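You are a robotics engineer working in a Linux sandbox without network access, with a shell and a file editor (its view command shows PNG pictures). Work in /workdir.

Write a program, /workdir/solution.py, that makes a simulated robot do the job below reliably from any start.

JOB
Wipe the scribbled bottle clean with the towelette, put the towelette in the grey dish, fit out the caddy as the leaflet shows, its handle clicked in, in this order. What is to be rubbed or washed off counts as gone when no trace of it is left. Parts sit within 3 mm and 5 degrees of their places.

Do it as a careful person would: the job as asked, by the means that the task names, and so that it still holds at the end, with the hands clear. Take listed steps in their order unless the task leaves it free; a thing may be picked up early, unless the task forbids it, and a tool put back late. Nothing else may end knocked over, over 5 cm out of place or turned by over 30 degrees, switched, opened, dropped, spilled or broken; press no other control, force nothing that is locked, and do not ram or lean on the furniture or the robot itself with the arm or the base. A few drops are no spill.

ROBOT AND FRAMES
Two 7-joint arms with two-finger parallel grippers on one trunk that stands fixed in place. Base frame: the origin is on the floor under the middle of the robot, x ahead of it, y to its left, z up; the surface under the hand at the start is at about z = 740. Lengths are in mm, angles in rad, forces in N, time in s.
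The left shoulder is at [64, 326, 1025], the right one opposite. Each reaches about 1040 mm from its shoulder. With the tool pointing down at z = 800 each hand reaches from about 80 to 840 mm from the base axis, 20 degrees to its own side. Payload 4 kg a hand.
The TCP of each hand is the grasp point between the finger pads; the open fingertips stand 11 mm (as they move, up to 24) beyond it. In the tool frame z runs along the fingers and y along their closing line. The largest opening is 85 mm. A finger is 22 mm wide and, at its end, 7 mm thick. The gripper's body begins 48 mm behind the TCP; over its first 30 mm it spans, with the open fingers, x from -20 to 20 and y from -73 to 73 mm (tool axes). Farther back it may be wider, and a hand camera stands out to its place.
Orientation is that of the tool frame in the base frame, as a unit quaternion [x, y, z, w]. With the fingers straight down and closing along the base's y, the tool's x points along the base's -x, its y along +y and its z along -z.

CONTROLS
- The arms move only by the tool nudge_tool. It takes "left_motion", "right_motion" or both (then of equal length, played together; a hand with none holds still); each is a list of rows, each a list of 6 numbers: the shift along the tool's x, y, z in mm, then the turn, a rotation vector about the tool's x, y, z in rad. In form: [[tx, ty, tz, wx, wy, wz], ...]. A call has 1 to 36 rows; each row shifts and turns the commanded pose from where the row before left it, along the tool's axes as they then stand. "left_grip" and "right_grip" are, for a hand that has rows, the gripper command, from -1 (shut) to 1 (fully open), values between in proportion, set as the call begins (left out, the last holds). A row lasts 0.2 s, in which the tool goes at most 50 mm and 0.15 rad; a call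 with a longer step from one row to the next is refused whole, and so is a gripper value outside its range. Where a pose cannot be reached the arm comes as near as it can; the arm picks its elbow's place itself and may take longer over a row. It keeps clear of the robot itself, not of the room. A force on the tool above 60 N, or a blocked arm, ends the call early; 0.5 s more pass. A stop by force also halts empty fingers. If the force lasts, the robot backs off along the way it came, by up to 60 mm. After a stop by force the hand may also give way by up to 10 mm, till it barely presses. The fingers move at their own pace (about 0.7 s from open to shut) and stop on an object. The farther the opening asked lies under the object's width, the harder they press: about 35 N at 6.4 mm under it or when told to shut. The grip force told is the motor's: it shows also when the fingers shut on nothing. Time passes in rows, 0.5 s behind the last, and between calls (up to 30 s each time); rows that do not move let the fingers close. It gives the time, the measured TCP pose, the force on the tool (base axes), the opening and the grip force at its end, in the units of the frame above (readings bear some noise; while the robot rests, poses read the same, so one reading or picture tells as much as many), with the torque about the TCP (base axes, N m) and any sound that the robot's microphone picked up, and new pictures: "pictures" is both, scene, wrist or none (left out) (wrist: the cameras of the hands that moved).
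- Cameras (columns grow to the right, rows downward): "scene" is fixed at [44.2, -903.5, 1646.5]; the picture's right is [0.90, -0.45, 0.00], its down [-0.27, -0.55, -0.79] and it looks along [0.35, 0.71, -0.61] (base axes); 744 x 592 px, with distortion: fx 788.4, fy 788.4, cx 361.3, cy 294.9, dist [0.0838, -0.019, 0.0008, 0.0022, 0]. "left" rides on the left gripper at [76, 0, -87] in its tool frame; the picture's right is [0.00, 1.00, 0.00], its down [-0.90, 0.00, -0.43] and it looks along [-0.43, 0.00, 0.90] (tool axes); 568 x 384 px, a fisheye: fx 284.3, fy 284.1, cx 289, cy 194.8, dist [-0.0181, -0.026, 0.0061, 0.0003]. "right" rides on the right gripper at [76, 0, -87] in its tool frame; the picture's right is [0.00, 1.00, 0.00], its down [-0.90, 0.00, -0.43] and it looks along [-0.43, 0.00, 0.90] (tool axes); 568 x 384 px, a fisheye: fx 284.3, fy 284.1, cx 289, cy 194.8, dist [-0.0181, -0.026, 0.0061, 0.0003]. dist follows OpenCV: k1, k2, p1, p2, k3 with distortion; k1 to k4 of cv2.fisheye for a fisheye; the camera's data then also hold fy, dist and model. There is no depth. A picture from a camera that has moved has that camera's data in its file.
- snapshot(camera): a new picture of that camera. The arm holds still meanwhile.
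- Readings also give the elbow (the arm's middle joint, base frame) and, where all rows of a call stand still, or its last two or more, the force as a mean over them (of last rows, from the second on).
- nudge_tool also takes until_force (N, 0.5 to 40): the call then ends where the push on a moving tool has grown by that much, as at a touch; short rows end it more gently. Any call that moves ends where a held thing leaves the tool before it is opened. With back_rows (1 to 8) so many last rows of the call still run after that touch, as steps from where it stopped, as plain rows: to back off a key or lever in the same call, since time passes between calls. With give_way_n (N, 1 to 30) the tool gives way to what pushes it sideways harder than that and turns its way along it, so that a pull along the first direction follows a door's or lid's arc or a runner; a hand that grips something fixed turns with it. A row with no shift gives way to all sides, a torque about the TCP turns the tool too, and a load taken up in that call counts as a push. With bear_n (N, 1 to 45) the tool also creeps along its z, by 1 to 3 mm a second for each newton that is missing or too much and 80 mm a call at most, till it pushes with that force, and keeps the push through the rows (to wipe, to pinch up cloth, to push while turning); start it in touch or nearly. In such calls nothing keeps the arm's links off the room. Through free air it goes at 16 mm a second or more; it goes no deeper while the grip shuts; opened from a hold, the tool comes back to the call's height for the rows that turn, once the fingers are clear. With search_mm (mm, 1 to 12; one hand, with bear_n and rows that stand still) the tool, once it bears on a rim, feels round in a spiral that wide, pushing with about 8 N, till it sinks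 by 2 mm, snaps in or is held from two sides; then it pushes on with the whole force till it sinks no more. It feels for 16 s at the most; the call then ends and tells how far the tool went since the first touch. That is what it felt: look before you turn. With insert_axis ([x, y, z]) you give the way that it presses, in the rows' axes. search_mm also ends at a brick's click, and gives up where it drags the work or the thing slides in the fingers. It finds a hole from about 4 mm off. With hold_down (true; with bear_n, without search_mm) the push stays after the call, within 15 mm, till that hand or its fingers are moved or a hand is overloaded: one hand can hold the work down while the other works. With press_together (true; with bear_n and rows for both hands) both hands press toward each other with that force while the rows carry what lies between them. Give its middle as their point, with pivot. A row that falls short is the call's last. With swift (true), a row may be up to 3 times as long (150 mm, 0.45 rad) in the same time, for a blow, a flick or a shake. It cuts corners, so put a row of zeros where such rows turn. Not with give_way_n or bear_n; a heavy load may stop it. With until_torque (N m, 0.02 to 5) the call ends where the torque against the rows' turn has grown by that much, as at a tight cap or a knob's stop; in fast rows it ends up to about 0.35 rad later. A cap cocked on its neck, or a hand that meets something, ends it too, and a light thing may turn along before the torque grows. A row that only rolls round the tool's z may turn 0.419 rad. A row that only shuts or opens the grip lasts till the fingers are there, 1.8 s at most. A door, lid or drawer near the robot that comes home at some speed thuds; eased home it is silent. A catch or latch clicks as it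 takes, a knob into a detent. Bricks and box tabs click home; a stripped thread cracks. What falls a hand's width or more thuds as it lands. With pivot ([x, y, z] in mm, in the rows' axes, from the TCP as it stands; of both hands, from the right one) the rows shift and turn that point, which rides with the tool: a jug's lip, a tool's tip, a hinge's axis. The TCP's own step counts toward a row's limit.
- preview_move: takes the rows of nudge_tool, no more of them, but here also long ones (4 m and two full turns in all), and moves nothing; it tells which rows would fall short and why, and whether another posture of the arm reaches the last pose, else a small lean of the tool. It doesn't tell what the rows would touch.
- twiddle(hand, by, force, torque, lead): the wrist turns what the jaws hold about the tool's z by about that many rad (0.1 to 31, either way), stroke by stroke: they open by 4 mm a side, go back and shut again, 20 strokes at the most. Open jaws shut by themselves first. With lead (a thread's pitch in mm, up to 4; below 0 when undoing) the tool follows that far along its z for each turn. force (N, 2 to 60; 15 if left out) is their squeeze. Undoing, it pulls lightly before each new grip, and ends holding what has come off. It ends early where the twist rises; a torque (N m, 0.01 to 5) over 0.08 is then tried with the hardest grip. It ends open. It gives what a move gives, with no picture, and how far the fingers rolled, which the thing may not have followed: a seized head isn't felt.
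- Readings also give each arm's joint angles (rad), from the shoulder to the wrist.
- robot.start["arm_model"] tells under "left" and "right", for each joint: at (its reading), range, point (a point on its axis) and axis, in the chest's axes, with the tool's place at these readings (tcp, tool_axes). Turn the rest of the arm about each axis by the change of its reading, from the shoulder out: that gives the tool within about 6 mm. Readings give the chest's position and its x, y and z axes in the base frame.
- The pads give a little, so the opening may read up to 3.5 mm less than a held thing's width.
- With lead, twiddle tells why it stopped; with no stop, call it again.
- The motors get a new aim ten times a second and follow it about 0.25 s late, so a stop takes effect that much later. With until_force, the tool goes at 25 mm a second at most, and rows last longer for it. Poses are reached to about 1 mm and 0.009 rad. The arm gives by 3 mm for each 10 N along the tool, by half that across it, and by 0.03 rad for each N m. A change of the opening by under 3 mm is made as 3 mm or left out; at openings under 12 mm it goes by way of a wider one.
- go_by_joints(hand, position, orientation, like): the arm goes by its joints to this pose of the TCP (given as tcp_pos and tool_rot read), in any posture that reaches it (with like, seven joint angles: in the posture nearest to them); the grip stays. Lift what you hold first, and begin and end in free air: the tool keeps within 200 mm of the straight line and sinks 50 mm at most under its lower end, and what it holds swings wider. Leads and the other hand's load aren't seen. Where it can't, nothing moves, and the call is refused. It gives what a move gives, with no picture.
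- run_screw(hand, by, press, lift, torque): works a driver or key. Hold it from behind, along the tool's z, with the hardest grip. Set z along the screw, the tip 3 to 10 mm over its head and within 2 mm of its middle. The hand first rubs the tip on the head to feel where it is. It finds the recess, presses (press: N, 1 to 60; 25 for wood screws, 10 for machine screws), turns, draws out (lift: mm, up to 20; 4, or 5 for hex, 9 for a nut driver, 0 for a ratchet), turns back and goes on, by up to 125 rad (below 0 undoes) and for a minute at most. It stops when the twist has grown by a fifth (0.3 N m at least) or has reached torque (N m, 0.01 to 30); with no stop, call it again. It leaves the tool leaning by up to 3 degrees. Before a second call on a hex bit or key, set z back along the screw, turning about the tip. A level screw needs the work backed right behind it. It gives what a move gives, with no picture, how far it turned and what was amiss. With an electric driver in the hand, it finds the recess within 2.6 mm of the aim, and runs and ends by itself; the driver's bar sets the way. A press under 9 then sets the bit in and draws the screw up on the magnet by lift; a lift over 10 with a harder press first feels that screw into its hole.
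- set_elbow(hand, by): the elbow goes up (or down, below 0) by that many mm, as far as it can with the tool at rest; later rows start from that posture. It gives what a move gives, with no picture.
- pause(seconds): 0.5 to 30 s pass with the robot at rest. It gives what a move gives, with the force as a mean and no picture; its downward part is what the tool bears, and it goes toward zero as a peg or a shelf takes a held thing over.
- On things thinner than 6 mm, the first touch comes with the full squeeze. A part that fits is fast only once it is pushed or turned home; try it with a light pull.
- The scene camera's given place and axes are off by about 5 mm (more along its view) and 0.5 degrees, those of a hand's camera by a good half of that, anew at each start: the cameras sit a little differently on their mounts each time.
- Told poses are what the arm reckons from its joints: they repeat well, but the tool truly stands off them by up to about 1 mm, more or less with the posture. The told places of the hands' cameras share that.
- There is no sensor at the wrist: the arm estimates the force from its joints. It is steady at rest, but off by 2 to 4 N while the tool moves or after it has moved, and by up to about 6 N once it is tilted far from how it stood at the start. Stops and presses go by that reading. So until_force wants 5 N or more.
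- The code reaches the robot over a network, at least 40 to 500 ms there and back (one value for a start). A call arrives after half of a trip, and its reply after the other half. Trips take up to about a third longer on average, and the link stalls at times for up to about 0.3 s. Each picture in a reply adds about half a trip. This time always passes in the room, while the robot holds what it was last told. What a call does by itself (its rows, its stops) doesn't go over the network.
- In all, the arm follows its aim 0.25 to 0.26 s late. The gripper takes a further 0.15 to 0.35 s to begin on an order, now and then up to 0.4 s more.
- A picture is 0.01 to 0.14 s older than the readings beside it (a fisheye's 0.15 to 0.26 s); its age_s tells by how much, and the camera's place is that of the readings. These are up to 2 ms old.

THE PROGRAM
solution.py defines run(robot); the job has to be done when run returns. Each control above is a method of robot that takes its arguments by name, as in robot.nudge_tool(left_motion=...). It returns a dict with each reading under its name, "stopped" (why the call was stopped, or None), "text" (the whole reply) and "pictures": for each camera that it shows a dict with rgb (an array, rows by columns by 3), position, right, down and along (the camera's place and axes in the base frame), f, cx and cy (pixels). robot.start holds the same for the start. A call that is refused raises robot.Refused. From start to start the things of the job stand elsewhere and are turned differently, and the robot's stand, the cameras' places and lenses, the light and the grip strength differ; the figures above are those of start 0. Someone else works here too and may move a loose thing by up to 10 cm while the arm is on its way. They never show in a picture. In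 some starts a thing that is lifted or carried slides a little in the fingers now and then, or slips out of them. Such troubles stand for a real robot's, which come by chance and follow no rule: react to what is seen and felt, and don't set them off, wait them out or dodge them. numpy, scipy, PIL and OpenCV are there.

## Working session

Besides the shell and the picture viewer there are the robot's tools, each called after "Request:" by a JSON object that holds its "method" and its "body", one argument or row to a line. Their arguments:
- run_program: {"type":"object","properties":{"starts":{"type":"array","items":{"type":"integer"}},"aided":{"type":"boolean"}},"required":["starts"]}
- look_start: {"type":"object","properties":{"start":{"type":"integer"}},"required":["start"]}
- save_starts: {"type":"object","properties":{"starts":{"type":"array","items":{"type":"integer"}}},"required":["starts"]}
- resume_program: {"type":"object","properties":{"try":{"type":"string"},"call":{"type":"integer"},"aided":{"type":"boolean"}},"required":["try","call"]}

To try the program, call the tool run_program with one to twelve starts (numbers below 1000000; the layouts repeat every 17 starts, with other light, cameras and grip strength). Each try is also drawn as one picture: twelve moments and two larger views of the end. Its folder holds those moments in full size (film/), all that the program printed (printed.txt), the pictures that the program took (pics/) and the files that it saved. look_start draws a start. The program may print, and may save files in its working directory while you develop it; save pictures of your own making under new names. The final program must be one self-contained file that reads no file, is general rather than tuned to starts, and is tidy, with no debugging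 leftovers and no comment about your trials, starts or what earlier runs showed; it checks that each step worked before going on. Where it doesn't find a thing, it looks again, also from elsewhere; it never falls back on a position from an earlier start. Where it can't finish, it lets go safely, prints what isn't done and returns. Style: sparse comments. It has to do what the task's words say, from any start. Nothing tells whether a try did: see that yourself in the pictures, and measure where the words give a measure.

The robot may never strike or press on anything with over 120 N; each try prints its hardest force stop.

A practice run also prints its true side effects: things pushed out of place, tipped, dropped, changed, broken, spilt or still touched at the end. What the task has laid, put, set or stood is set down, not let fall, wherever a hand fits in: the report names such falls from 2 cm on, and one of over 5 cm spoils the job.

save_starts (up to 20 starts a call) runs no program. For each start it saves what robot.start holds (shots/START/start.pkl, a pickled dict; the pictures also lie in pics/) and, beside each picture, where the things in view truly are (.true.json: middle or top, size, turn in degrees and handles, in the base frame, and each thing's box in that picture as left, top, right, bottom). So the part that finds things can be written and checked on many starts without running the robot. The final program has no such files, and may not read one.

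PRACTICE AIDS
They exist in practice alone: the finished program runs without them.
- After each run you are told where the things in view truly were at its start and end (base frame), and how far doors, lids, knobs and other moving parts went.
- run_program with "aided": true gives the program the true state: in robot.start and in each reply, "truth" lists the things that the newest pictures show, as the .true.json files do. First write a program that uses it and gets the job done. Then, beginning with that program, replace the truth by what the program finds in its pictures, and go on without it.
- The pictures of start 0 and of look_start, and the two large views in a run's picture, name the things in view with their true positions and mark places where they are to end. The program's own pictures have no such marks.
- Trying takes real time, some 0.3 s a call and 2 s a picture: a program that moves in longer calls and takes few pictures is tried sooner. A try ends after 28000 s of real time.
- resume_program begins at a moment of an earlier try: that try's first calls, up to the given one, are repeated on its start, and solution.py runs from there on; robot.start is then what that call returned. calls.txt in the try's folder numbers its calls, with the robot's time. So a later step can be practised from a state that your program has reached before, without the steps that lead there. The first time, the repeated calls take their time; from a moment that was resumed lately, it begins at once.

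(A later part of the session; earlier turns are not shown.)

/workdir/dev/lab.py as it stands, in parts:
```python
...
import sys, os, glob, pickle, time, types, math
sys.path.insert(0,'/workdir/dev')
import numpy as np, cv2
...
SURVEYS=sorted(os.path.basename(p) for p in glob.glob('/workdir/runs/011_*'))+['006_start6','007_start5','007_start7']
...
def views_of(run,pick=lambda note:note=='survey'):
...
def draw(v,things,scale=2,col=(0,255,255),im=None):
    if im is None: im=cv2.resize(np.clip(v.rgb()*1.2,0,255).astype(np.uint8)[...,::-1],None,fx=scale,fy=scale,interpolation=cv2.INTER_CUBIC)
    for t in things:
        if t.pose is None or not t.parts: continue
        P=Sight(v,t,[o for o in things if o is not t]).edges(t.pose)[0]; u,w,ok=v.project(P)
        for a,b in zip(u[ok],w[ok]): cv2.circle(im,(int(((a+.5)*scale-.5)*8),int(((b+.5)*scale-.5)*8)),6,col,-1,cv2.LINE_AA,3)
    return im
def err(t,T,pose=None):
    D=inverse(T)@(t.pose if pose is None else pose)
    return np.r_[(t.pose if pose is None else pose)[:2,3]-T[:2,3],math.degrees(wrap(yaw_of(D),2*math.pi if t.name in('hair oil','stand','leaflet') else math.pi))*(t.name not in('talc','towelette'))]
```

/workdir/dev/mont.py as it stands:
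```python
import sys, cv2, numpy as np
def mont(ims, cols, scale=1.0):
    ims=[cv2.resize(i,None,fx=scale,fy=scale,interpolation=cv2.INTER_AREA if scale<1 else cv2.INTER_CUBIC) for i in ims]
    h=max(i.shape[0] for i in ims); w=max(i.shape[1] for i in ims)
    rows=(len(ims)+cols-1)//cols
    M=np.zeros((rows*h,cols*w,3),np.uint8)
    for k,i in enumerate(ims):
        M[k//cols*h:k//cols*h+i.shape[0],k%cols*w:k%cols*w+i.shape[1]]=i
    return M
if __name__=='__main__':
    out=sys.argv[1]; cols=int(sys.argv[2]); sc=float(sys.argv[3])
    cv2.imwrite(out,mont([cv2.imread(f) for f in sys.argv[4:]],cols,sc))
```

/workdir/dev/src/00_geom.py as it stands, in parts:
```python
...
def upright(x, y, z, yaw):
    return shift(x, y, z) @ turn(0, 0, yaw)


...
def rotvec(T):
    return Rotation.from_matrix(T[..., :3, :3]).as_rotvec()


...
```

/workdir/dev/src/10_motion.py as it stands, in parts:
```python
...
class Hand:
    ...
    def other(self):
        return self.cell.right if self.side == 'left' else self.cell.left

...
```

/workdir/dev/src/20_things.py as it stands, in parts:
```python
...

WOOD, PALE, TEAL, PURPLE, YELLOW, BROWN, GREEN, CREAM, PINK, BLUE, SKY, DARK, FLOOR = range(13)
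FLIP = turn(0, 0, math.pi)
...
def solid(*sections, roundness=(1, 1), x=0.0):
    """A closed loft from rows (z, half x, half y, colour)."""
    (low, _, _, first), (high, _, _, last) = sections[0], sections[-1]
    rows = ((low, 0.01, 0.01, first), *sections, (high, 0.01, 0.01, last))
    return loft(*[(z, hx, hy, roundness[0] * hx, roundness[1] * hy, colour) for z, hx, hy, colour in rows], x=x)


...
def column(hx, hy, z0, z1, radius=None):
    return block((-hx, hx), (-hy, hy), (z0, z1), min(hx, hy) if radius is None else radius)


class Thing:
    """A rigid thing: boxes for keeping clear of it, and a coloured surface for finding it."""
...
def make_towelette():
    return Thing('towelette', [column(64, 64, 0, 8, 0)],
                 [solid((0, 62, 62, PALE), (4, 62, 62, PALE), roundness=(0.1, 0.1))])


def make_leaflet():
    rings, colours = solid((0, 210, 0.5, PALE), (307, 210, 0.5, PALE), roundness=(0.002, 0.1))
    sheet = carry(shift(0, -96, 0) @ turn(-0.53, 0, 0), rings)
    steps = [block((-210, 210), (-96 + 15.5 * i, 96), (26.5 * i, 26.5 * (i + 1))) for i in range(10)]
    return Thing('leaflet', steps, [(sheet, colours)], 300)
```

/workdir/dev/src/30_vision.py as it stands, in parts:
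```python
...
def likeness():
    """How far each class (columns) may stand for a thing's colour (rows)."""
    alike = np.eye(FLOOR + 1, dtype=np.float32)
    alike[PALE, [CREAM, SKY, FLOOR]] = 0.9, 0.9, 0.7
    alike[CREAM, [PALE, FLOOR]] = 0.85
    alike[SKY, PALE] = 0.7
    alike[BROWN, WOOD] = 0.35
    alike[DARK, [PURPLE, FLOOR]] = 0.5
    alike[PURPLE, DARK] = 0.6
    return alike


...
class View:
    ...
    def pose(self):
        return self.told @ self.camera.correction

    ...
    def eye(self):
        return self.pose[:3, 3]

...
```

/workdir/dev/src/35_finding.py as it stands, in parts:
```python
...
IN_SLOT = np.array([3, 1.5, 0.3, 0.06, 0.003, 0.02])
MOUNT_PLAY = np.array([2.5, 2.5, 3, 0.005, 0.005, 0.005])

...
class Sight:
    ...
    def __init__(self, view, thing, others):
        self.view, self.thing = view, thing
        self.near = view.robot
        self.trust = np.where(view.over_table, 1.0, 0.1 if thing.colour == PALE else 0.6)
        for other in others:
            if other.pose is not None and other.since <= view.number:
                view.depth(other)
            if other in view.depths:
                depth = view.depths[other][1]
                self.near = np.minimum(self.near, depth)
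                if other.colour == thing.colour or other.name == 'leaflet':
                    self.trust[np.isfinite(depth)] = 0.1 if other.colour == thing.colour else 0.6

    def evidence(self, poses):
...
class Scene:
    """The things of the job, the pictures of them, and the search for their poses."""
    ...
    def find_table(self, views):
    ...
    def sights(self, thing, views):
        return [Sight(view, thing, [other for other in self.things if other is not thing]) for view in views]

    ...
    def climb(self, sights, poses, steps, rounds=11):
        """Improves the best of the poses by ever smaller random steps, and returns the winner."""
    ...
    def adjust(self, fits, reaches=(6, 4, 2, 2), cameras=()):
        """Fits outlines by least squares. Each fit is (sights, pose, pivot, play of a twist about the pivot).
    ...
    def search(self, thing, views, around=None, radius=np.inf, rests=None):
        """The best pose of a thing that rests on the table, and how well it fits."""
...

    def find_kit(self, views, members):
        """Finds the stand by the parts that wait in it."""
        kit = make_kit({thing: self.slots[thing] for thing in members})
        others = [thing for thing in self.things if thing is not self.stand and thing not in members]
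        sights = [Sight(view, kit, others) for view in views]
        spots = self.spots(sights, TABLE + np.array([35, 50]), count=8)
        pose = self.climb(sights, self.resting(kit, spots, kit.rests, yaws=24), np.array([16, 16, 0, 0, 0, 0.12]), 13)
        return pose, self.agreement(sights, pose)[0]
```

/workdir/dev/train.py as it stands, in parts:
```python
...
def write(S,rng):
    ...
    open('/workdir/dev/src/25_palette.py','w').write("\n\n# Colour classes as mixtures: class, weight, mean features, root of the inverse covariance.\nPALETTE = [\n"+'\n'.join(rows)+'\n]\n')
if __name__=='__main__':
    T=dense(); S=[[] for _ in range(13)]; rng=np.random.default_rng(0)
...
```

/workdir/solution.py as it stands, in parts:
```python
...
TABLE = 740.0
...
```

View /tmp/a.png

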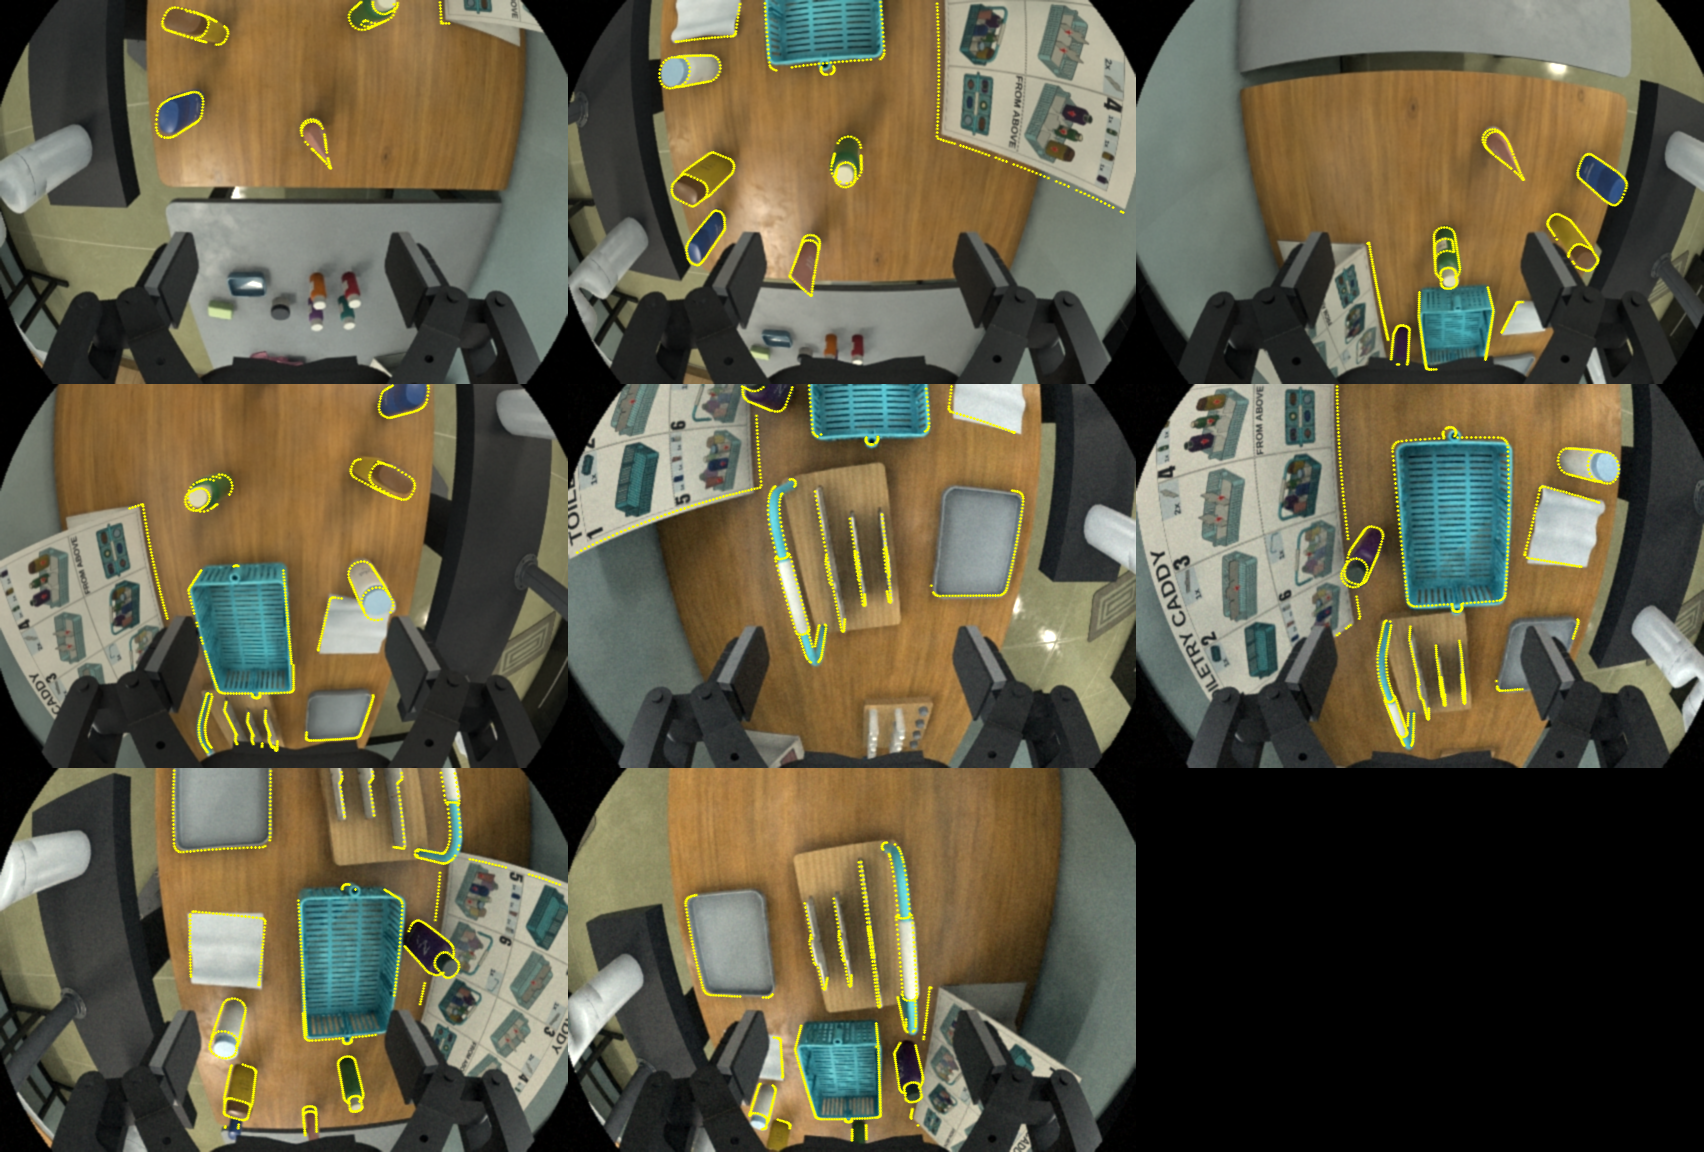

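```bash
cd /workdir/dev && cat > t/find.py <<'E'
import sys; sys.path.insert(0,'/workdir/dev')
from lab import *
def surveyed(run):
    vs=views_of(run); T=vs[-1].truth; S=Scene(); S.views=vs; S.count=len(vs)
    S.find_table(vs); A={}
    for t in (S.caddy,S.leaflet,S.dish,*S.bottles[:5],S.stand,S.towelette,S.bottles[5]):
        if t is S.stand:
            t.pose,A[t]=S.find_kit(vs,list(S.slots))
            for m,p in S.slots.items(): m.pose=t.pose@p
        else: t.pose,A[t]=S.search(t,vs)
    ts=[S.caddy,S.dish,*S.bottles,*S.slots]; cams=list({v.camera:1 for v in vs})
    fits=[(S.sights(t,vs),t.pose,t.pose,IN_SLOT*(2,3,1,1,1,2) if t in S.slots else STANDING) for t in ts]
    for t,p in zip(ts,S.adjust(fits,(6,4,3,2,2),cams)): t.pose=p
    return S,T,A,vs,cams
if __name__=='__main__':
  E=[]
  for run in sys.argv[1:] or SURVEYS:
    t0=time.time(); S,T,A,vs,cams=surveyed(run)
    print(run,round(time.time()-t0),'agree',' '.join(f'{a:.2f}' for a in A.values()),'cam',*[np.r_[c.correction[:3,3],np.degrees(rotvec(c.correction))].round(1) for c in cams])
    e={t.name:err(t,T[t.name]) for t in S.things if t.name in T}
    print('   ',' '.join(f"{n[:5]}{v.round(1).tolist()}".replace(' ','') for n,v in e.items())); E.append(e)
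    cv2.imwrite('/tmp/a.png',mont([draw(v,S.things,1) for v in vs],3,1))
  for t in S.things:
    a=np.array([e[t.name] for e in E if t.name in e]); print(t.name,'mean',a.mean(0),'sd',a.std(0),'max',np.abs(a).max(0))
E
python3 t/find.py | cut -c1-330
```

```text
011_start17 2 agree 0.96 0.20 0.87 0.54 0.59 0.61 0.65 0.76 0.79 0.96 0.78 cam [-1.2  2.8  2.1  0.   0.2 -0.3] [-0.3 -0.6  0.5  0.1 -0.2  0. ]
    leafl[-10.5,-2.9,1.1] caddy[-1.8,1.3,-0.2] dish[-2.2,0.5,0.0] stand[-1.0,0.2,0.0] towel[0.1,5.5,0.0] handl[-0.4,2.4,0.5] long[0.5,1.5,0.4] first[-1.1,1.0,0.4] secon[-1.4,0.0,0.4] condi[-1.3,1.5,0.9] hair[-0.3,0.1,13.9] bath[-1.0,-0.1,-0.8] hand[-0.1,-0.3,-0.3] deodo[-1.1,-0.8,-4.9] talc[-3.2,0.8,0.0]
011_start18 2 agree 0.94 0.39 0.86 0.60 0.58 0.59 0.26 0.66 0.73 0.98 0.77 cam [ 2.   2.1 -2.1  0.2 -0.1 -0.2] [ 0.7 -0.4 -2.8 -0.3 -0.4  0.2]
    caddy[0.7,-0.2,-0.3] dish[1.4,-0.4,-0.2] stand[1.6,1.5,-0.7] towel[4.0,6.7,0.0] handl[1.0,-1.0,-0.6] long[1.6,-0.6,-0.5] first[1.9,-0.4,-0.6] secon[2.1,-1.1,-0.6] condi[1.1,-0.4,3.8] hair[-0.3,-0.3,-32.5] bath[-0.1,0.3,-0.0] hand[2.2,-3.3,14.0] deodo[-0.2,0.4,0.9] talc[0.9,-0.9,-0.0]
011_start19 2 agree 0.93 0.25 0.88 0.44 0.66 0.60 0.65 0.62 0.82 0.99 0.71 cam [-1.3 -2.1 -0.7 -0.2 -0.3 -0.1] [ 0.1 -3.2  3.7 -0.2 -0.  -0.4]
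    caddy[0.2,-0.5,0.2] dish[0.9,-1.1,-0.1] stand[3.0,-0.4,0.2] towel[-0.1,4.4,-0.0] handl[1.1,-1.1,0.5] long[0.8,-0.3,0.4] first[1.7,-1.0,0.4] secon[1.5,-0.4,0.3] condi[0.4,-0.3,-1.3] hair[-0.1,-0.4,5.7] bath[0.5,-0.4,-2.0] hand[0.7,-0.6,0.2] deodo[0.7,-0.4,0.9] talc[0.6,-0.6,0.0]
011_start20 3 agree 0.96 0.25 0.91 0.59 0.71 0.56 0.71 0.70 0.80 0.98 0.73 cam [ 0.7 -1.4 -0.3 -0.1  0.2 -0.3] [-2.8  2.1  3.9  0.1  0.3 -0.1]
    leafl[1.7,-3.0,4.1] caddy[-0.5,0.1,-0.2] dish[-1.4,-0.1,0.1] stand[0.4,0.0,0.2] towel[-0.1,9.9,-0.0] handl[-0.8,-0.3,0.3] long[0.2,0.4,0.4] first[-0.0,-0.3,0.2] secon[-1.3,-0.2,0.3] condi[-0.8,-0.9,-0.5] hair[-1.4,0.1,-0.6] bath[-0.2,0.3,-0.1] hand[0.4,0.0,0.3] deodo[-0.3,-0.1,2.8] talc[0.3,0.7,-0.0]
011_start21 2 agree 0.95 0.26 0.83 0.53 0.58 0.58 0.59 0.79 0.82 0.99 0.35 cam [ 1.  -1.2 -2.6 -0.3 -0.1 -0.1] [ 3.4  1.5  0.7 -0.  -0.2  0.3]
    caddy[-0.6,-0.2,0.1] dish[-0.4,0.4,0.1] stand[-0.1,1.4,0.9] towel[-1.4,2.1,-0.0] handl[0.5,0.4,0.4] long[-0.5,0.6,0.3] first[0.1,1.1,0.3] secon[0.9,1.0,0.3] condi[-1.0,-0.9,-2.6] hair[-0.2,0.7,2.8] bath[-0.7,-0.7,-1.6] hand[-34.3,17.0,1.8] deodo[-0.9,-0.5,3.3] talc[177.7,67.0,-0.0]
011_start25 2 agree 0.95 0.28 0.88 0.50 0.50 0.73 0.73 0.78 0.80 0.98 0.66 cam [-1.6 -0.9  0.5 -0.2  0.  -0.1] [ 1.3  0.2  1.2  0.  -0.  -0.2]
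    leafl[8.1,8.3,-36.2] caddy[0.8,0.1,0.1] dish[0.7,0.3,0.1] stand[1.6,-2.3,0.1] towel[2.6,7.6,-0.0] handl[0.7,-0.4,-0.3] long[0.6,0.2,-0.4] first[1.4,0.0,-0.5] secon[1.2,-0.2,-0.5] condi[0.4,0.2,1.7] hair[0.4,0.6,2.5] bath[0.1,-0.7,1.8] hand[0.4,0.7,-0.6] deodo[1.5,-0.6,2.0] talc[147.7,-122.0,-0.0]
011_start26 2 agree 0.95 0.49 0.87 0.57 0.43 0.54 0.48 0.72 0.80 0.98 0.69 cam [ 3.5 -0.3  0.2 -0.1  0.1  0.1] [ 3.2 -3.1  1.4 -0.4  0.  -0. ]
    leafl[-85.4,-14.1,-176.8] caddy[-1.1,0.6,0.1] dish[0.4,0.1,-0.2] stand[1.5,-2.6,0.4] towel[3.8,8.5,0.0] handl[0.7,-0.6,0.1] long[0.5,0.0,0.2] first[0.3,-0.1,0.3] secon[-0.1,0.1,0.3] condi[-1.0,0.5,-5.9] hair[-1.5,0.3,17.1] bath[-1.7,1.2,7.5] hand[-1.3,0.8,-2.0] deodo[-1.6,0.2,3.6] talc[-0.8,1.2,-0.0]
011_start27 2 agree 0.94 0.20 0.83 0.52 0.69 0.65 0.79 0.82 0.10 0.21 0.37 cam [-1.8 -1.  -1.  -0.1  0.1  0.1] [ 1.3 -0.3 -4.3  0.1  0.2  0.2]
    caddy[0.4,0.1,0.0] dish[-0.1,-0.2,0.1] stand[-191.8,-335.9,-52.2] towel[197.2,329.7,0.0] handl[-214.1,-378.1,-47.9] long[-201.2,-350.5,-50.0] first[-183.2,-323.2,-50.7] secon[-145.6,-280.1,-50.2] condi[0.2,-0.3,-0.0] hair[-1.0,-0.4,1.0] bath[1.4,-0.0,-1.6] hand[0.5,0.1,1.3] deodo[-0.2,0.3,-4.9] talc[128.9,305.0,0.0]
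011_start28 2 agree 0.93 0.39 0.89 0.63 0.37 0.61 0.72 0.69 0.67 0.98 0.80 cam [ 3.2 -1.   0.4 -0.3 -0.1  0.5] [ 3.  -2.2  7.8 -0.4 -0.1 -0.1]
    leafl[-90.7,-16.8,-171.8] caddy[0.6,-0.3,-0.2] dish[1.6,-0.1,0.0] stand[4.5,-0.9,-0.2] towel[-2.4,6.3,-0.0] handl[1.6,-1.0,-0.3] long[2.1,-0.7,-0.3] first[2.3,-1.2,-0.4] secon[1.6,-0.9,-0.3] condi[0.6,-0.6,-0.6] hair[197.6,-17.6,-26.7] bath[-0.3,0.5,-5.9] hand[-0.4,-0.2,0.6] deodo[0.3,-0.6,4.8] talc[0.8,-0.4,-0.0]
011_start29 2 agree 0.92 0.20 0.84 0.51 0.38 0.46 0.57 0.51 0.09 0.10 0.63 cam [ 0.4 -2.6 -3.6  0.   0.1 -0.3] [ 4.7 -0.9 -3.4 -0.2  0.2  0. ]
    leafl[-1.5,-3.4,5.0] caddy[-0.2,-0.2,-0.5] dish[0.4,-0.5,-0.1] stand[-201.5,-345.4,-56.8] towel[10.3,253.9,0.0] handl[-240.2,-385.7,-63.2] long[-211.8,-356.5,-58.9] first[-195.7,-337.6,-55.8] secon[-152.5,-307.2,-53.5] condi[-0.2,-0.6,-3.3] hair[-1.3,0.5,1.8] bath[-0.9,-1.0,-1.4] hand[0.1,0.3,0.2] deodo[-1.0,0.4,-0.0] talc[-
011_start30 2 agree 0.87 0.23 0.82 0.54 0.42 0.62 0.57 0.73 0.18 0.09 0.68 cam [ 0.9  3.2 -1.2 -0.1 -0.2  0.4] [-1.1 -5.  -6.4  0.   0.5  0. ]
    leafl[10.0,-8.2,-1.2] caddy[0.3,-0.7,0.3] dish[0.8,-0.5,-0.0] stand[-194.8,-309.6,60.4] towel[12.1,237.3,0.0] handl[-234.7,-264.3,58.2] long[-199.6,-299.0,63.0] first[-178.2,-328.7,59.1] secon[-144.2,-346.8,71.6] condi[1.0,-0.7,-1.7] hair[0.7,-0.5,15.4] bath[0.1,-0.5,-4.5] hand[-0.1,-1.1,0.0] deodo[-0.3,-1.2,-0.2] talc[-0.9,
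011_start31 2 agree 0.95 0.20 0.89 0.55 0.57 0.48 0.72 0.67 0.77 0.99 0.66 cam [ 0.3  1.2  2.   0.   0.3 -0.3] [ 0.3  2.5  0.1 -0.  -0.1  0.2]
    leafl[0.4,-22.5,7.2] caddy[0.2,0.2,-0.2] dish[0.5,-0.6,-0.1] stand[0.3,-1.3,0.5] towel[2.0,6.1,-0.0] handl[0.9,-1.2,0.1] long[0.9,-1.1,0.1] first[1.1,-1.0,0.1] secon[1.1,-0.6,0.1] condi[-0.0,-0.9,0.5] hair[-0.3,-0.3,1.9] bath[-0.6,0.1,-3.6] hand[-0.1,-0.5,0.5] deodo[0.2,-0.2,-5.9] talc[0.6,-0.4,0.0]
006_start6 2 agree 0.96 0.15 0.87 0.57 0.54 0.61 0.64 0.76 0.03 0.37 0.56 cam [ 0.9  0.5 -5.8 -0.3  0.3 -0.2] [ 0.3  0.  -1.2 -0.3 -0.1 -0. ]
    leafl[-18.1,-4.7,-1.2] caddy[1.4,-0.8,0.4] dish[1.0,-1.1,0.1] stand[-179.0,-318.0,-47.3] towel[-18.3,35.8,0.0] handl[-191.3,-362.2,-44.8] long[-186.8,-330.4,-39.4] first[-174.0,-306.5,-45.0] secon[-164.4,-271.7,-34.2] condi[0.8,0.0,-0.9] hair[1.4,-0.2,3.4] bath[0.2,-0.2,2.5] hand[1.3,-0.5,0.8] deodo[0.7,0.4,1.6] talc[1.5,-0.
007_start5 2 agree 0.96 0.17 0.90 0.62 0.54 0.55 0.66 0.74 0.27 0.10 0.73 cam [-0.   0.6  1.7 -0.1 -0.   0.1] [-3.8  0.2 -4.6 -0.1  0.4  0.3]
    leafl[-18.2,9.1,8.0] caddy[0.0,0.7,0.1] dish[-1.5,0.9,0.2] stand[-210.6,-306.8,18.7] towel[8.6,257.4,-0.0] handl[-223.8,-286.2,18.7] long[-202.4,-301.1,17.2] first[-212.6,-302.0,21.2] secon[-220.4,-328.6,22.6] condi[-0.8,0.0,-3.9] hair[-0.5,-0.3,2.1] bath[-0.2,-0.3,1.6] hand[0.4,0.2,0.1] deodo[-1.0,0.8,2.0] talc[0.4,0.6,0.0]
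007_start7 2 agree 0.93 0.15 0.85 0.61 0.62 0.55 0.68 0.76 0.29 0.29 0.77 cam [ 0.2  0.9 -1.8 -0.1 -0.   0.2] [-1.2 -0.5  0.7 -0.2 -0.2  0.2]
    leafl[-0.8,-33.6,-2.0] caddy[-0.7,0.8,-0.5] dish[-0.6,0.9,0.2] stand[-211.7,-293.2,15.6] towel[462.8,173.0,0.0] handl[-209.0,-284.0,13.5] long[-204.2,-285.0,14.2] first[-225.1,-285.9,15.5] secon[-213.2,-300.0,14.3] condi[-1.9,0.9,3.9] hair[-1.8,0.2,1.2] bath[-1.3,1.6,0.6] hand[-2.2,1.1,0.9] deodo[-1.9,1.5,-1.9] talc[-1.6,0.3
leaflet mean [-18.63  -8.35 -33.05] sd [33.9  12.13 67.57] max [ 90.75  33.57 176.79]
caddy mean [-0.02  0.08 -0.06] sd [0.79 0.57 0.27] max [1.84 1.32 0.53]
dish mean [ 0.1  -0.1   0.01] sd [1.09 0.62 0.12] max [2.25 1.15 0.2 ]
stand mean [ -78.51 -127.56   -4.02] sd [ 98.03 156.04  28.5 ] max [211.68 345.43  60.42]
towelette mean [45.41 89.62  0.  ] sd [121.89 117.44   0.  ] max [462.79 329.67   0.  ]
handle mean [ -87.19 -130.89   -4.32] sd [108.   162.97  28.2 ] max [240.16 385.68  63.16]
long divider mean [ -79.95 -128.16   -3.58] sd [ 98.94 157.89  28.05] max [211.79 356.49  62.95]
first short divider mean [ -77.4  -125.71   -3.7 ] sd [ 96.57 154.11  27.91] max [225.07 337.57  59.05]
second short divider mean [ -68.99 -122.44   -1.93] sd [ 87.54 150.55  28.68] max [220.38 346.75  71.62]
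conditioner bottle mean [-0.16 -0.17 -0.66] sd [0.88 0.68 2.59] max [1.88 1.55 5.88]
hair oil mean [12.76 -1.16  0.59] sd [49.41  4.4  13.06] max [197.6   17.55  32.55]
bath foam mean [-0.33  0.01 -0.51] sd [0.75 0.67 3.11] max [1.75 1.62 7.5 ]
hand cream mean [-2.17  0.9   1.18] sd [8.65 4.4  3.52] max [34.33 16.95 13.96]
deodorant mean [-0.33 -0.01  0.28] sd [0.89 0.66 3.17] max [1.92 1.47 5.87]
talc mean [30.18 16.76  0.  ] sd [61.31 84.92  0.  ] max [177.69 304.96   0.  ]
```

```bash
cd /workdir/dev && python3 - <<'E'
s=open('src/20_things.py').read()
s=s.replace("BLUE, SKY, DARK, FLOOR = range(13)","BLUE, SKY, DARK, FLOOR, PRINT = range(14)")
s=s.replace("solid((0, 210, 0.5, PALE), (307, 210, 0.5, PALE)","solid((0, 210, 0.5, PRINT), (307, 210, 0.5, PRINT)")
s=s.replace("""    return Thing('leaflet', steps, [(sheet, colours)], 300)""","""    return Thing('leaflet', steps, [(sheet, colours)], 500)""")
s=s.replace("[column(64, 64, 0, 8, 0)]","[column(63, 63, 0, 6, 0)]")
open('src/20_things.py','w').write(s)
s=open('src/30_vision.py').read()
s=s.replace("""    alike = np.eye(FLOOR + 1, dtype=np.float32)
""","""    alike = np.eye(PRINT + 1, FLOOR + 1, dtype=np.float32)
    alike[PRINT] = 0.6
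    alike[PRINT, [WOOD, BROWN, PALE, CREAM, SKY, FLOOR]] = 0, 0.3, 1, 1, 1, 1
""")
open('src/30_vision.py','w').write(s)
s=open('src/35_finding.py').read()
s=s.replace("0.1 if thing.colour == PALE else 0.6)","0.1 if thing.colour in (PALE, PRINT) else 0.6)")
s=s.replace("""                if other.colour == thing.colour or other.name == 'leaflet':
                    self.trust[np.isfinite(depth)] = 0.1 if other.colour == thing.colour else 0.6
""","""                if other.colour in (thing.colour, PRINT):
                    covered = ndimage.binary_dilation(np.isfinite(depth))
                    self.trust[covered] = 0.4 if other.colour == PRINT and thing.colour != PALE else 0.1
""")
s=s.replace("MOUNT_PLAY = np.array([2.5, 2.5, 3,","MOUNT_PLAY = np.array([2.5, 2.5, 4,")
s=s.replace('''    def find_kit(self''','''    def find_leaflet(self, views):
        """The leaflet leans back at the far side of the table."""
        sights = self.sights(self.leaflet, views)
        poses = np.array([upright(x, y, TABLE, yaw - math.pi / 2) for x in range(700, 1100, 30)
                          for y in range(-400, 500, 40) for yaw in (-0.3, 0, 0.3)])
        return self.climb(sights, poses, np.array([20, 25, 0, 0, 0, 0.12]))

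    def find_kit(self''')
open('src/35_finding.py','w').write(s)
s=open('t/find.py').read()
s=s.replace("""(S.caddy,S.leaflet,S.dish,*S.bottles[:5],S.stand,S.towelette,S.bottles[5]):
        if t is S.stand:""","""(S.caddy,S.leaflet,S.dish,S.towelette,S.stand,*S.bottles,S.leaflet):
        if t is S.leaflet: t.pose=S.find_leaflet(vs)
        elif t is S.stand:""")
s=s.replace("""    print('   ',' '.join(f"{n[:5]}{v.round(1).tolist()}".replace(' ','') for n,v in e.items())); E.append(e)""","""    print('   ',' '.join(f"{n[:5]}{v.round(1).tolist()}".replace(' ','') for n,v in e.items() if np.abs(v[:2]).max()>(12 if n in('towelette','leaflet') else 3) or abs(v[2])>7)); E.append(e)""")
open('t/find.py','w').write(s)
E
python3 t/find.py | cut -c1-230
```

```text
011_start17 3 agree 0.96 0.87 0.97 0.79 0.47 0.59 0.61 0.62 0.79 0.77 cam [-1.2  2.7  2.2 -0.   0.2 -0.3] [-0.3 -0.5  0.5  0.1 -0.2  0. ]
    leafl[-9.8,16.3,-1.0] hair[-0.3,0.0,14.3] talc[-3.4,0.5,0.0]
011_start18 3 agree 0.94 0.86 0.98 0.71 0.63 0.58 0.60 0.59 0.67 0.78 cam [ 2.   2.5 -2.3  0.3 -0.1 -0.2] [ 0.7 -0.4 -2.8 -0.3 -0.4  0.2]
    hair[-0.5,-0.0,-39.1]
011_start19 3 agree 0.93 0.88 0.98 0.81 0.48 0.67 0.56 0.65 0.63 0.69 cam [-1.3 -2.2 -0.7 -0.2 -0.3 -0.1] [ 0.1 -3.2  3.7 -0.2 -0.  -0.4]
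    stand[3.9,-1.7,0.0]
011_start20 3 agree 0.96 0.91 0.98 0.79 0.60 0.71 0.48 0.68 0.70 0.72 cam [ 0.8 -1.4 -0.3 -0.1  0.2 -0.3] [-2.7  2.1  3.9  0.1  0.3 -0.1]
    leafl[-2.3,12.8,1.9]
011_start21 3 agree 0.95 0.83 0.99 0.81 0.52 0.60 0.57 0.41 0.78 0.74 cam [ 0.7 -0.7 -2.6 -0.2 -0.  -0. ] [ 2.9  1.5  0.8 -0.1 -0.1  0.3]
    
011_start25 3 agree 0.95 0.88 0.98 0.80 0.49 0.49 0.72 0.76 0.78 0.66 cam [-1.7 -1.   0.7 -0.3  0.  -0.1] [ 1.7  0.2  1.3  0.  -0.1 -0.2]
    leafl[3.7,18.0,2.0]
011_start26 3 agree 0.95 0.87 0.96 0.80 0.57 0.43 0.55 0.48 0.72 0.70 cam [ 3.4 -0.4  0.2 -0.1  0.1  0.1] [ 3.2 -3.1  1.4 -0.4  0.  -0. ]
    leafl[-4.1,13.3,-0.6] stand[1.6,-3.6,0.9] hair[-1.8,0.1,-8.9] bath[-1.8,1.1,7.6]
011_start27 3 agree 0.94 0.83 0.98 0.62 0.52 0.66 0.66 0.78 0.81 0.01 cam [-1.8 -0.6 -0.8 -0.   0.1  0.1] [ 1.4  0.2 -4.4  0.1  0.2  0.3]
    stand[-0.8,-3.4,0.6] talc[-322.8,350.1,-0.0]
011_start28 3 agree 0.93 0.89 0.98 0.71 0.62 0.30 0.61 0.74 0.70 0.78 cam [ 3.7 -0.7  0.2 -0.3 -0.2  0.5] [ 2.5 -2.3  8.1 -0.4 -0.1 -0.1]
    stand[4.8,-0.9,-0.4] hair[0.1,-0.7,14.3]
011_start29 3 agree 0.92 0.84 0.96 -0.18 0.54 0.33 0.48 0.56 0.52 0.63 cam [ 0.3 -2.6 -3.6  0.   0.1 -0.3] [ 5.1 -1.3 -3.6 -0.3  0.2  0. ]
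    stand[336.6,346.4,101.2] towel[4.8,12.2,-0.0] handl[280.5,419.3,-78.8] long[318.3,370.3,-78.8] first[356.0,321.4,-78.8] secon[393.8,272.4,-78.8]
011_start30 3 agree 0.87 0.82 0.96 0.49 0.53 0.37 0.58 0.58 0.72 0.66 cam [ 0.5  3.2 -1.1 -0.1 -0.2  0.4] [-0.4 -5.4 -6.2  0.   0.5 -0. ]
    stand[-0.7,-9.1,-0.1] hair[0.8,-0.4,14.5]
011_start31 3 agree 0.95 0.89 0.99 0.76 0.54 0.56 0.48 0.72 0.67 0.67 cam [ 0.3  1.2  2.1  0.   0.2 -0.3] [ 0.3  2.5  0.1 -0.  -0.1  0.2]
    leafl[0.4,13.9,1.7]
006_start6 3 agree 0.96 0.87 0.95 -0.53 0.57 0.53 0.62 0.64 0.76 0.66 cam [ 0.8  0.3 -5.7 -0.3  0.3 -0.2] [ 0.3 -0.3 -0.8 -0.3 -0.1 -0. ]
    leafl[0.5,16.6,1.0] stand[-125.4,436.4,7.5] handl[-126.8,443.5,7.6] long[-119.7,440.1,5.7] first[-123.8,431.8,7.2] secon[-114.5,430.3,10.6] hair[1.5,-0.1,48.5]
007_start5 3 agree 0.96 0.90 0.96 -0.64 0.62 0.54 0.54 0.67 0.74 0.72 cam [ 0.2  0.2  2.  -0.1 -0.1  0.1] [-2.4  0.6 -4.  -0.1  0.2  0.3]
    leafl[-1.6,19.1,1.5] stand[-120.7,386.9,-165.3] handl[-238.7,405.3,14.7] long[-165.2,392.2,18.1] first[-68.2,381.9,18.6] secon[-10.7,369.2,14.9] hair[-0.4,-0.4,13.4]
007_start7 3 agree 0.93 0.85 0.98 -0.80 0.59 0.62 0.55 0.68 0.76 0.75 cam [ 0.2  1.1 -1.8 -0.1 -0.   0.1] [-1.2 -0.3  0.9 -0.2 -0.2  0.2]
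    leafl[-6.5,14.1,0.8] stand[287.1,357.0,-20.9] handl[281.5,336.7,-20.9] long[288.7,349.2,-19.0] first[289.0,364.4,-20.9] secon[294.6,377.4,-20.1]
leaflet mean [-1.65 13.69  1.15] sd [3.69 3.51 1.15] max [ 9.78 19.08  3.27]
caddy mean [-0.12  0.1  -0.04] sd [0.81 0.58 0.27] max [1.82 1.33 0.53]
dish mean [ 0.14 -0.12  0.02] sd [1.07 0.56 0.12] max [2.26 1.11 0.22]
stand mean [ 25.97 100.65  -5.02] sd [120.   170.42  50.13] max [336.65 436.36 165.32]
towelette mean [0.47 6.11 0.  ] sd [3.02 3.46 0.  ] max [ 5.21 12.16  0.  ]
handle mean [ 13.45 106.76  -5.11] sd [123.37 178.74  20.86] max [281.53 443.54  78.78]
long divider mean [ 21.98 103.39  -4.88] sd [120.84 172.49  20.93] max [318.27 440.06  78.78]
first short divider mean [30.75 99.81 -4.9 ] sd [120.02 167.13  21.1 ] max [356.03 431.82  78.78]
second short divider mean [38.   96.41 -4.86] sd [124.74 163.03  20.97] max [393.79 430.25  78.78]
conditioner bottle mean [-0.14 -0.16 -0.64] sd [0.9  0.67 2.49] max [1.84 1.47 5.6 ]
hair oil mean [-0.41 -0.05  5.27] sd [ 0.9   0.4  17.19] max [ 1.81  0.72 48.55]
bath foam mean [-0.33  0.03 -0.43] sd [0.77 0.65 3.09] max [1.78 1.62 7.6 ]
hand cream mean [ 0.11 -0.07  0.35] sd [0.84 0.62 0.84] max [2.2  1.14 1.88]
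deodorant mean [-0.35  0.01  0.23] sd [0.89 0.67 3.17] max [1.96 1.45 5.76]
talc mean [-21.46  23.46   0.  ] sd [80.55 87.31  0.  ] max [322.8  350.12   0.  ]
```

```bash
cd /workdir/dev && python3 t/find.py 011_start27 >/dev/null; python3 -c "
import cv2; a=cv2.imread('/tmp/a.png'); cv2.imwrite('/tmp/a.png',cv2.resize(a,None,fx=.85,fy=.85,interpolation=cv2.INTER_AREA))"
```

```text
/workdir/dev/t/find.py:25: RuntimeWarning: Mean of empty slice.
  a=np.array([e[t.name] for e in E if t.name in e]); print(t.name,'mean',a.mean(0),'sd',a.std(0),'max',np.abs(a).max(0))
numpy/_core/_methods.py:144: RuntimeWarning: invalid value encountered in scalar divide
  ret = ret.dtype.type(ret / rcount)
numpy/_core/_methods.py:222: RuntimeWarning: Degrees of freedom <= 0 for slice
  ret = _var(a, axis=axis, dtype=dtype, out=out, ddof=ddof,
numpy/_core/_methods.py:180: RuntimeWarning: invalid value encountered in divide
  arrmean = um.true_divide(arrmean, div, out=arrmean,
numpy/_core/_methods.py:214: RuntimeWarning: invalid value encountered in scalar divide
  ret = ret.dtype.type(ret / rcount)
Traceback (most recent call last):
  File "/workdir/dev/t/find.py", line 25, in <module>
    a=np.array([e[t.name] for e in E if t.name in e]); print(t.name,'mean',a.mean(0),'sd',a.std(0),'max',np.abs(a).max(0))
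                                                                                                         ~~~~~~~~~~~~~^^^
ValueError: zero-size array to reduction operation maximum which has no identity
```

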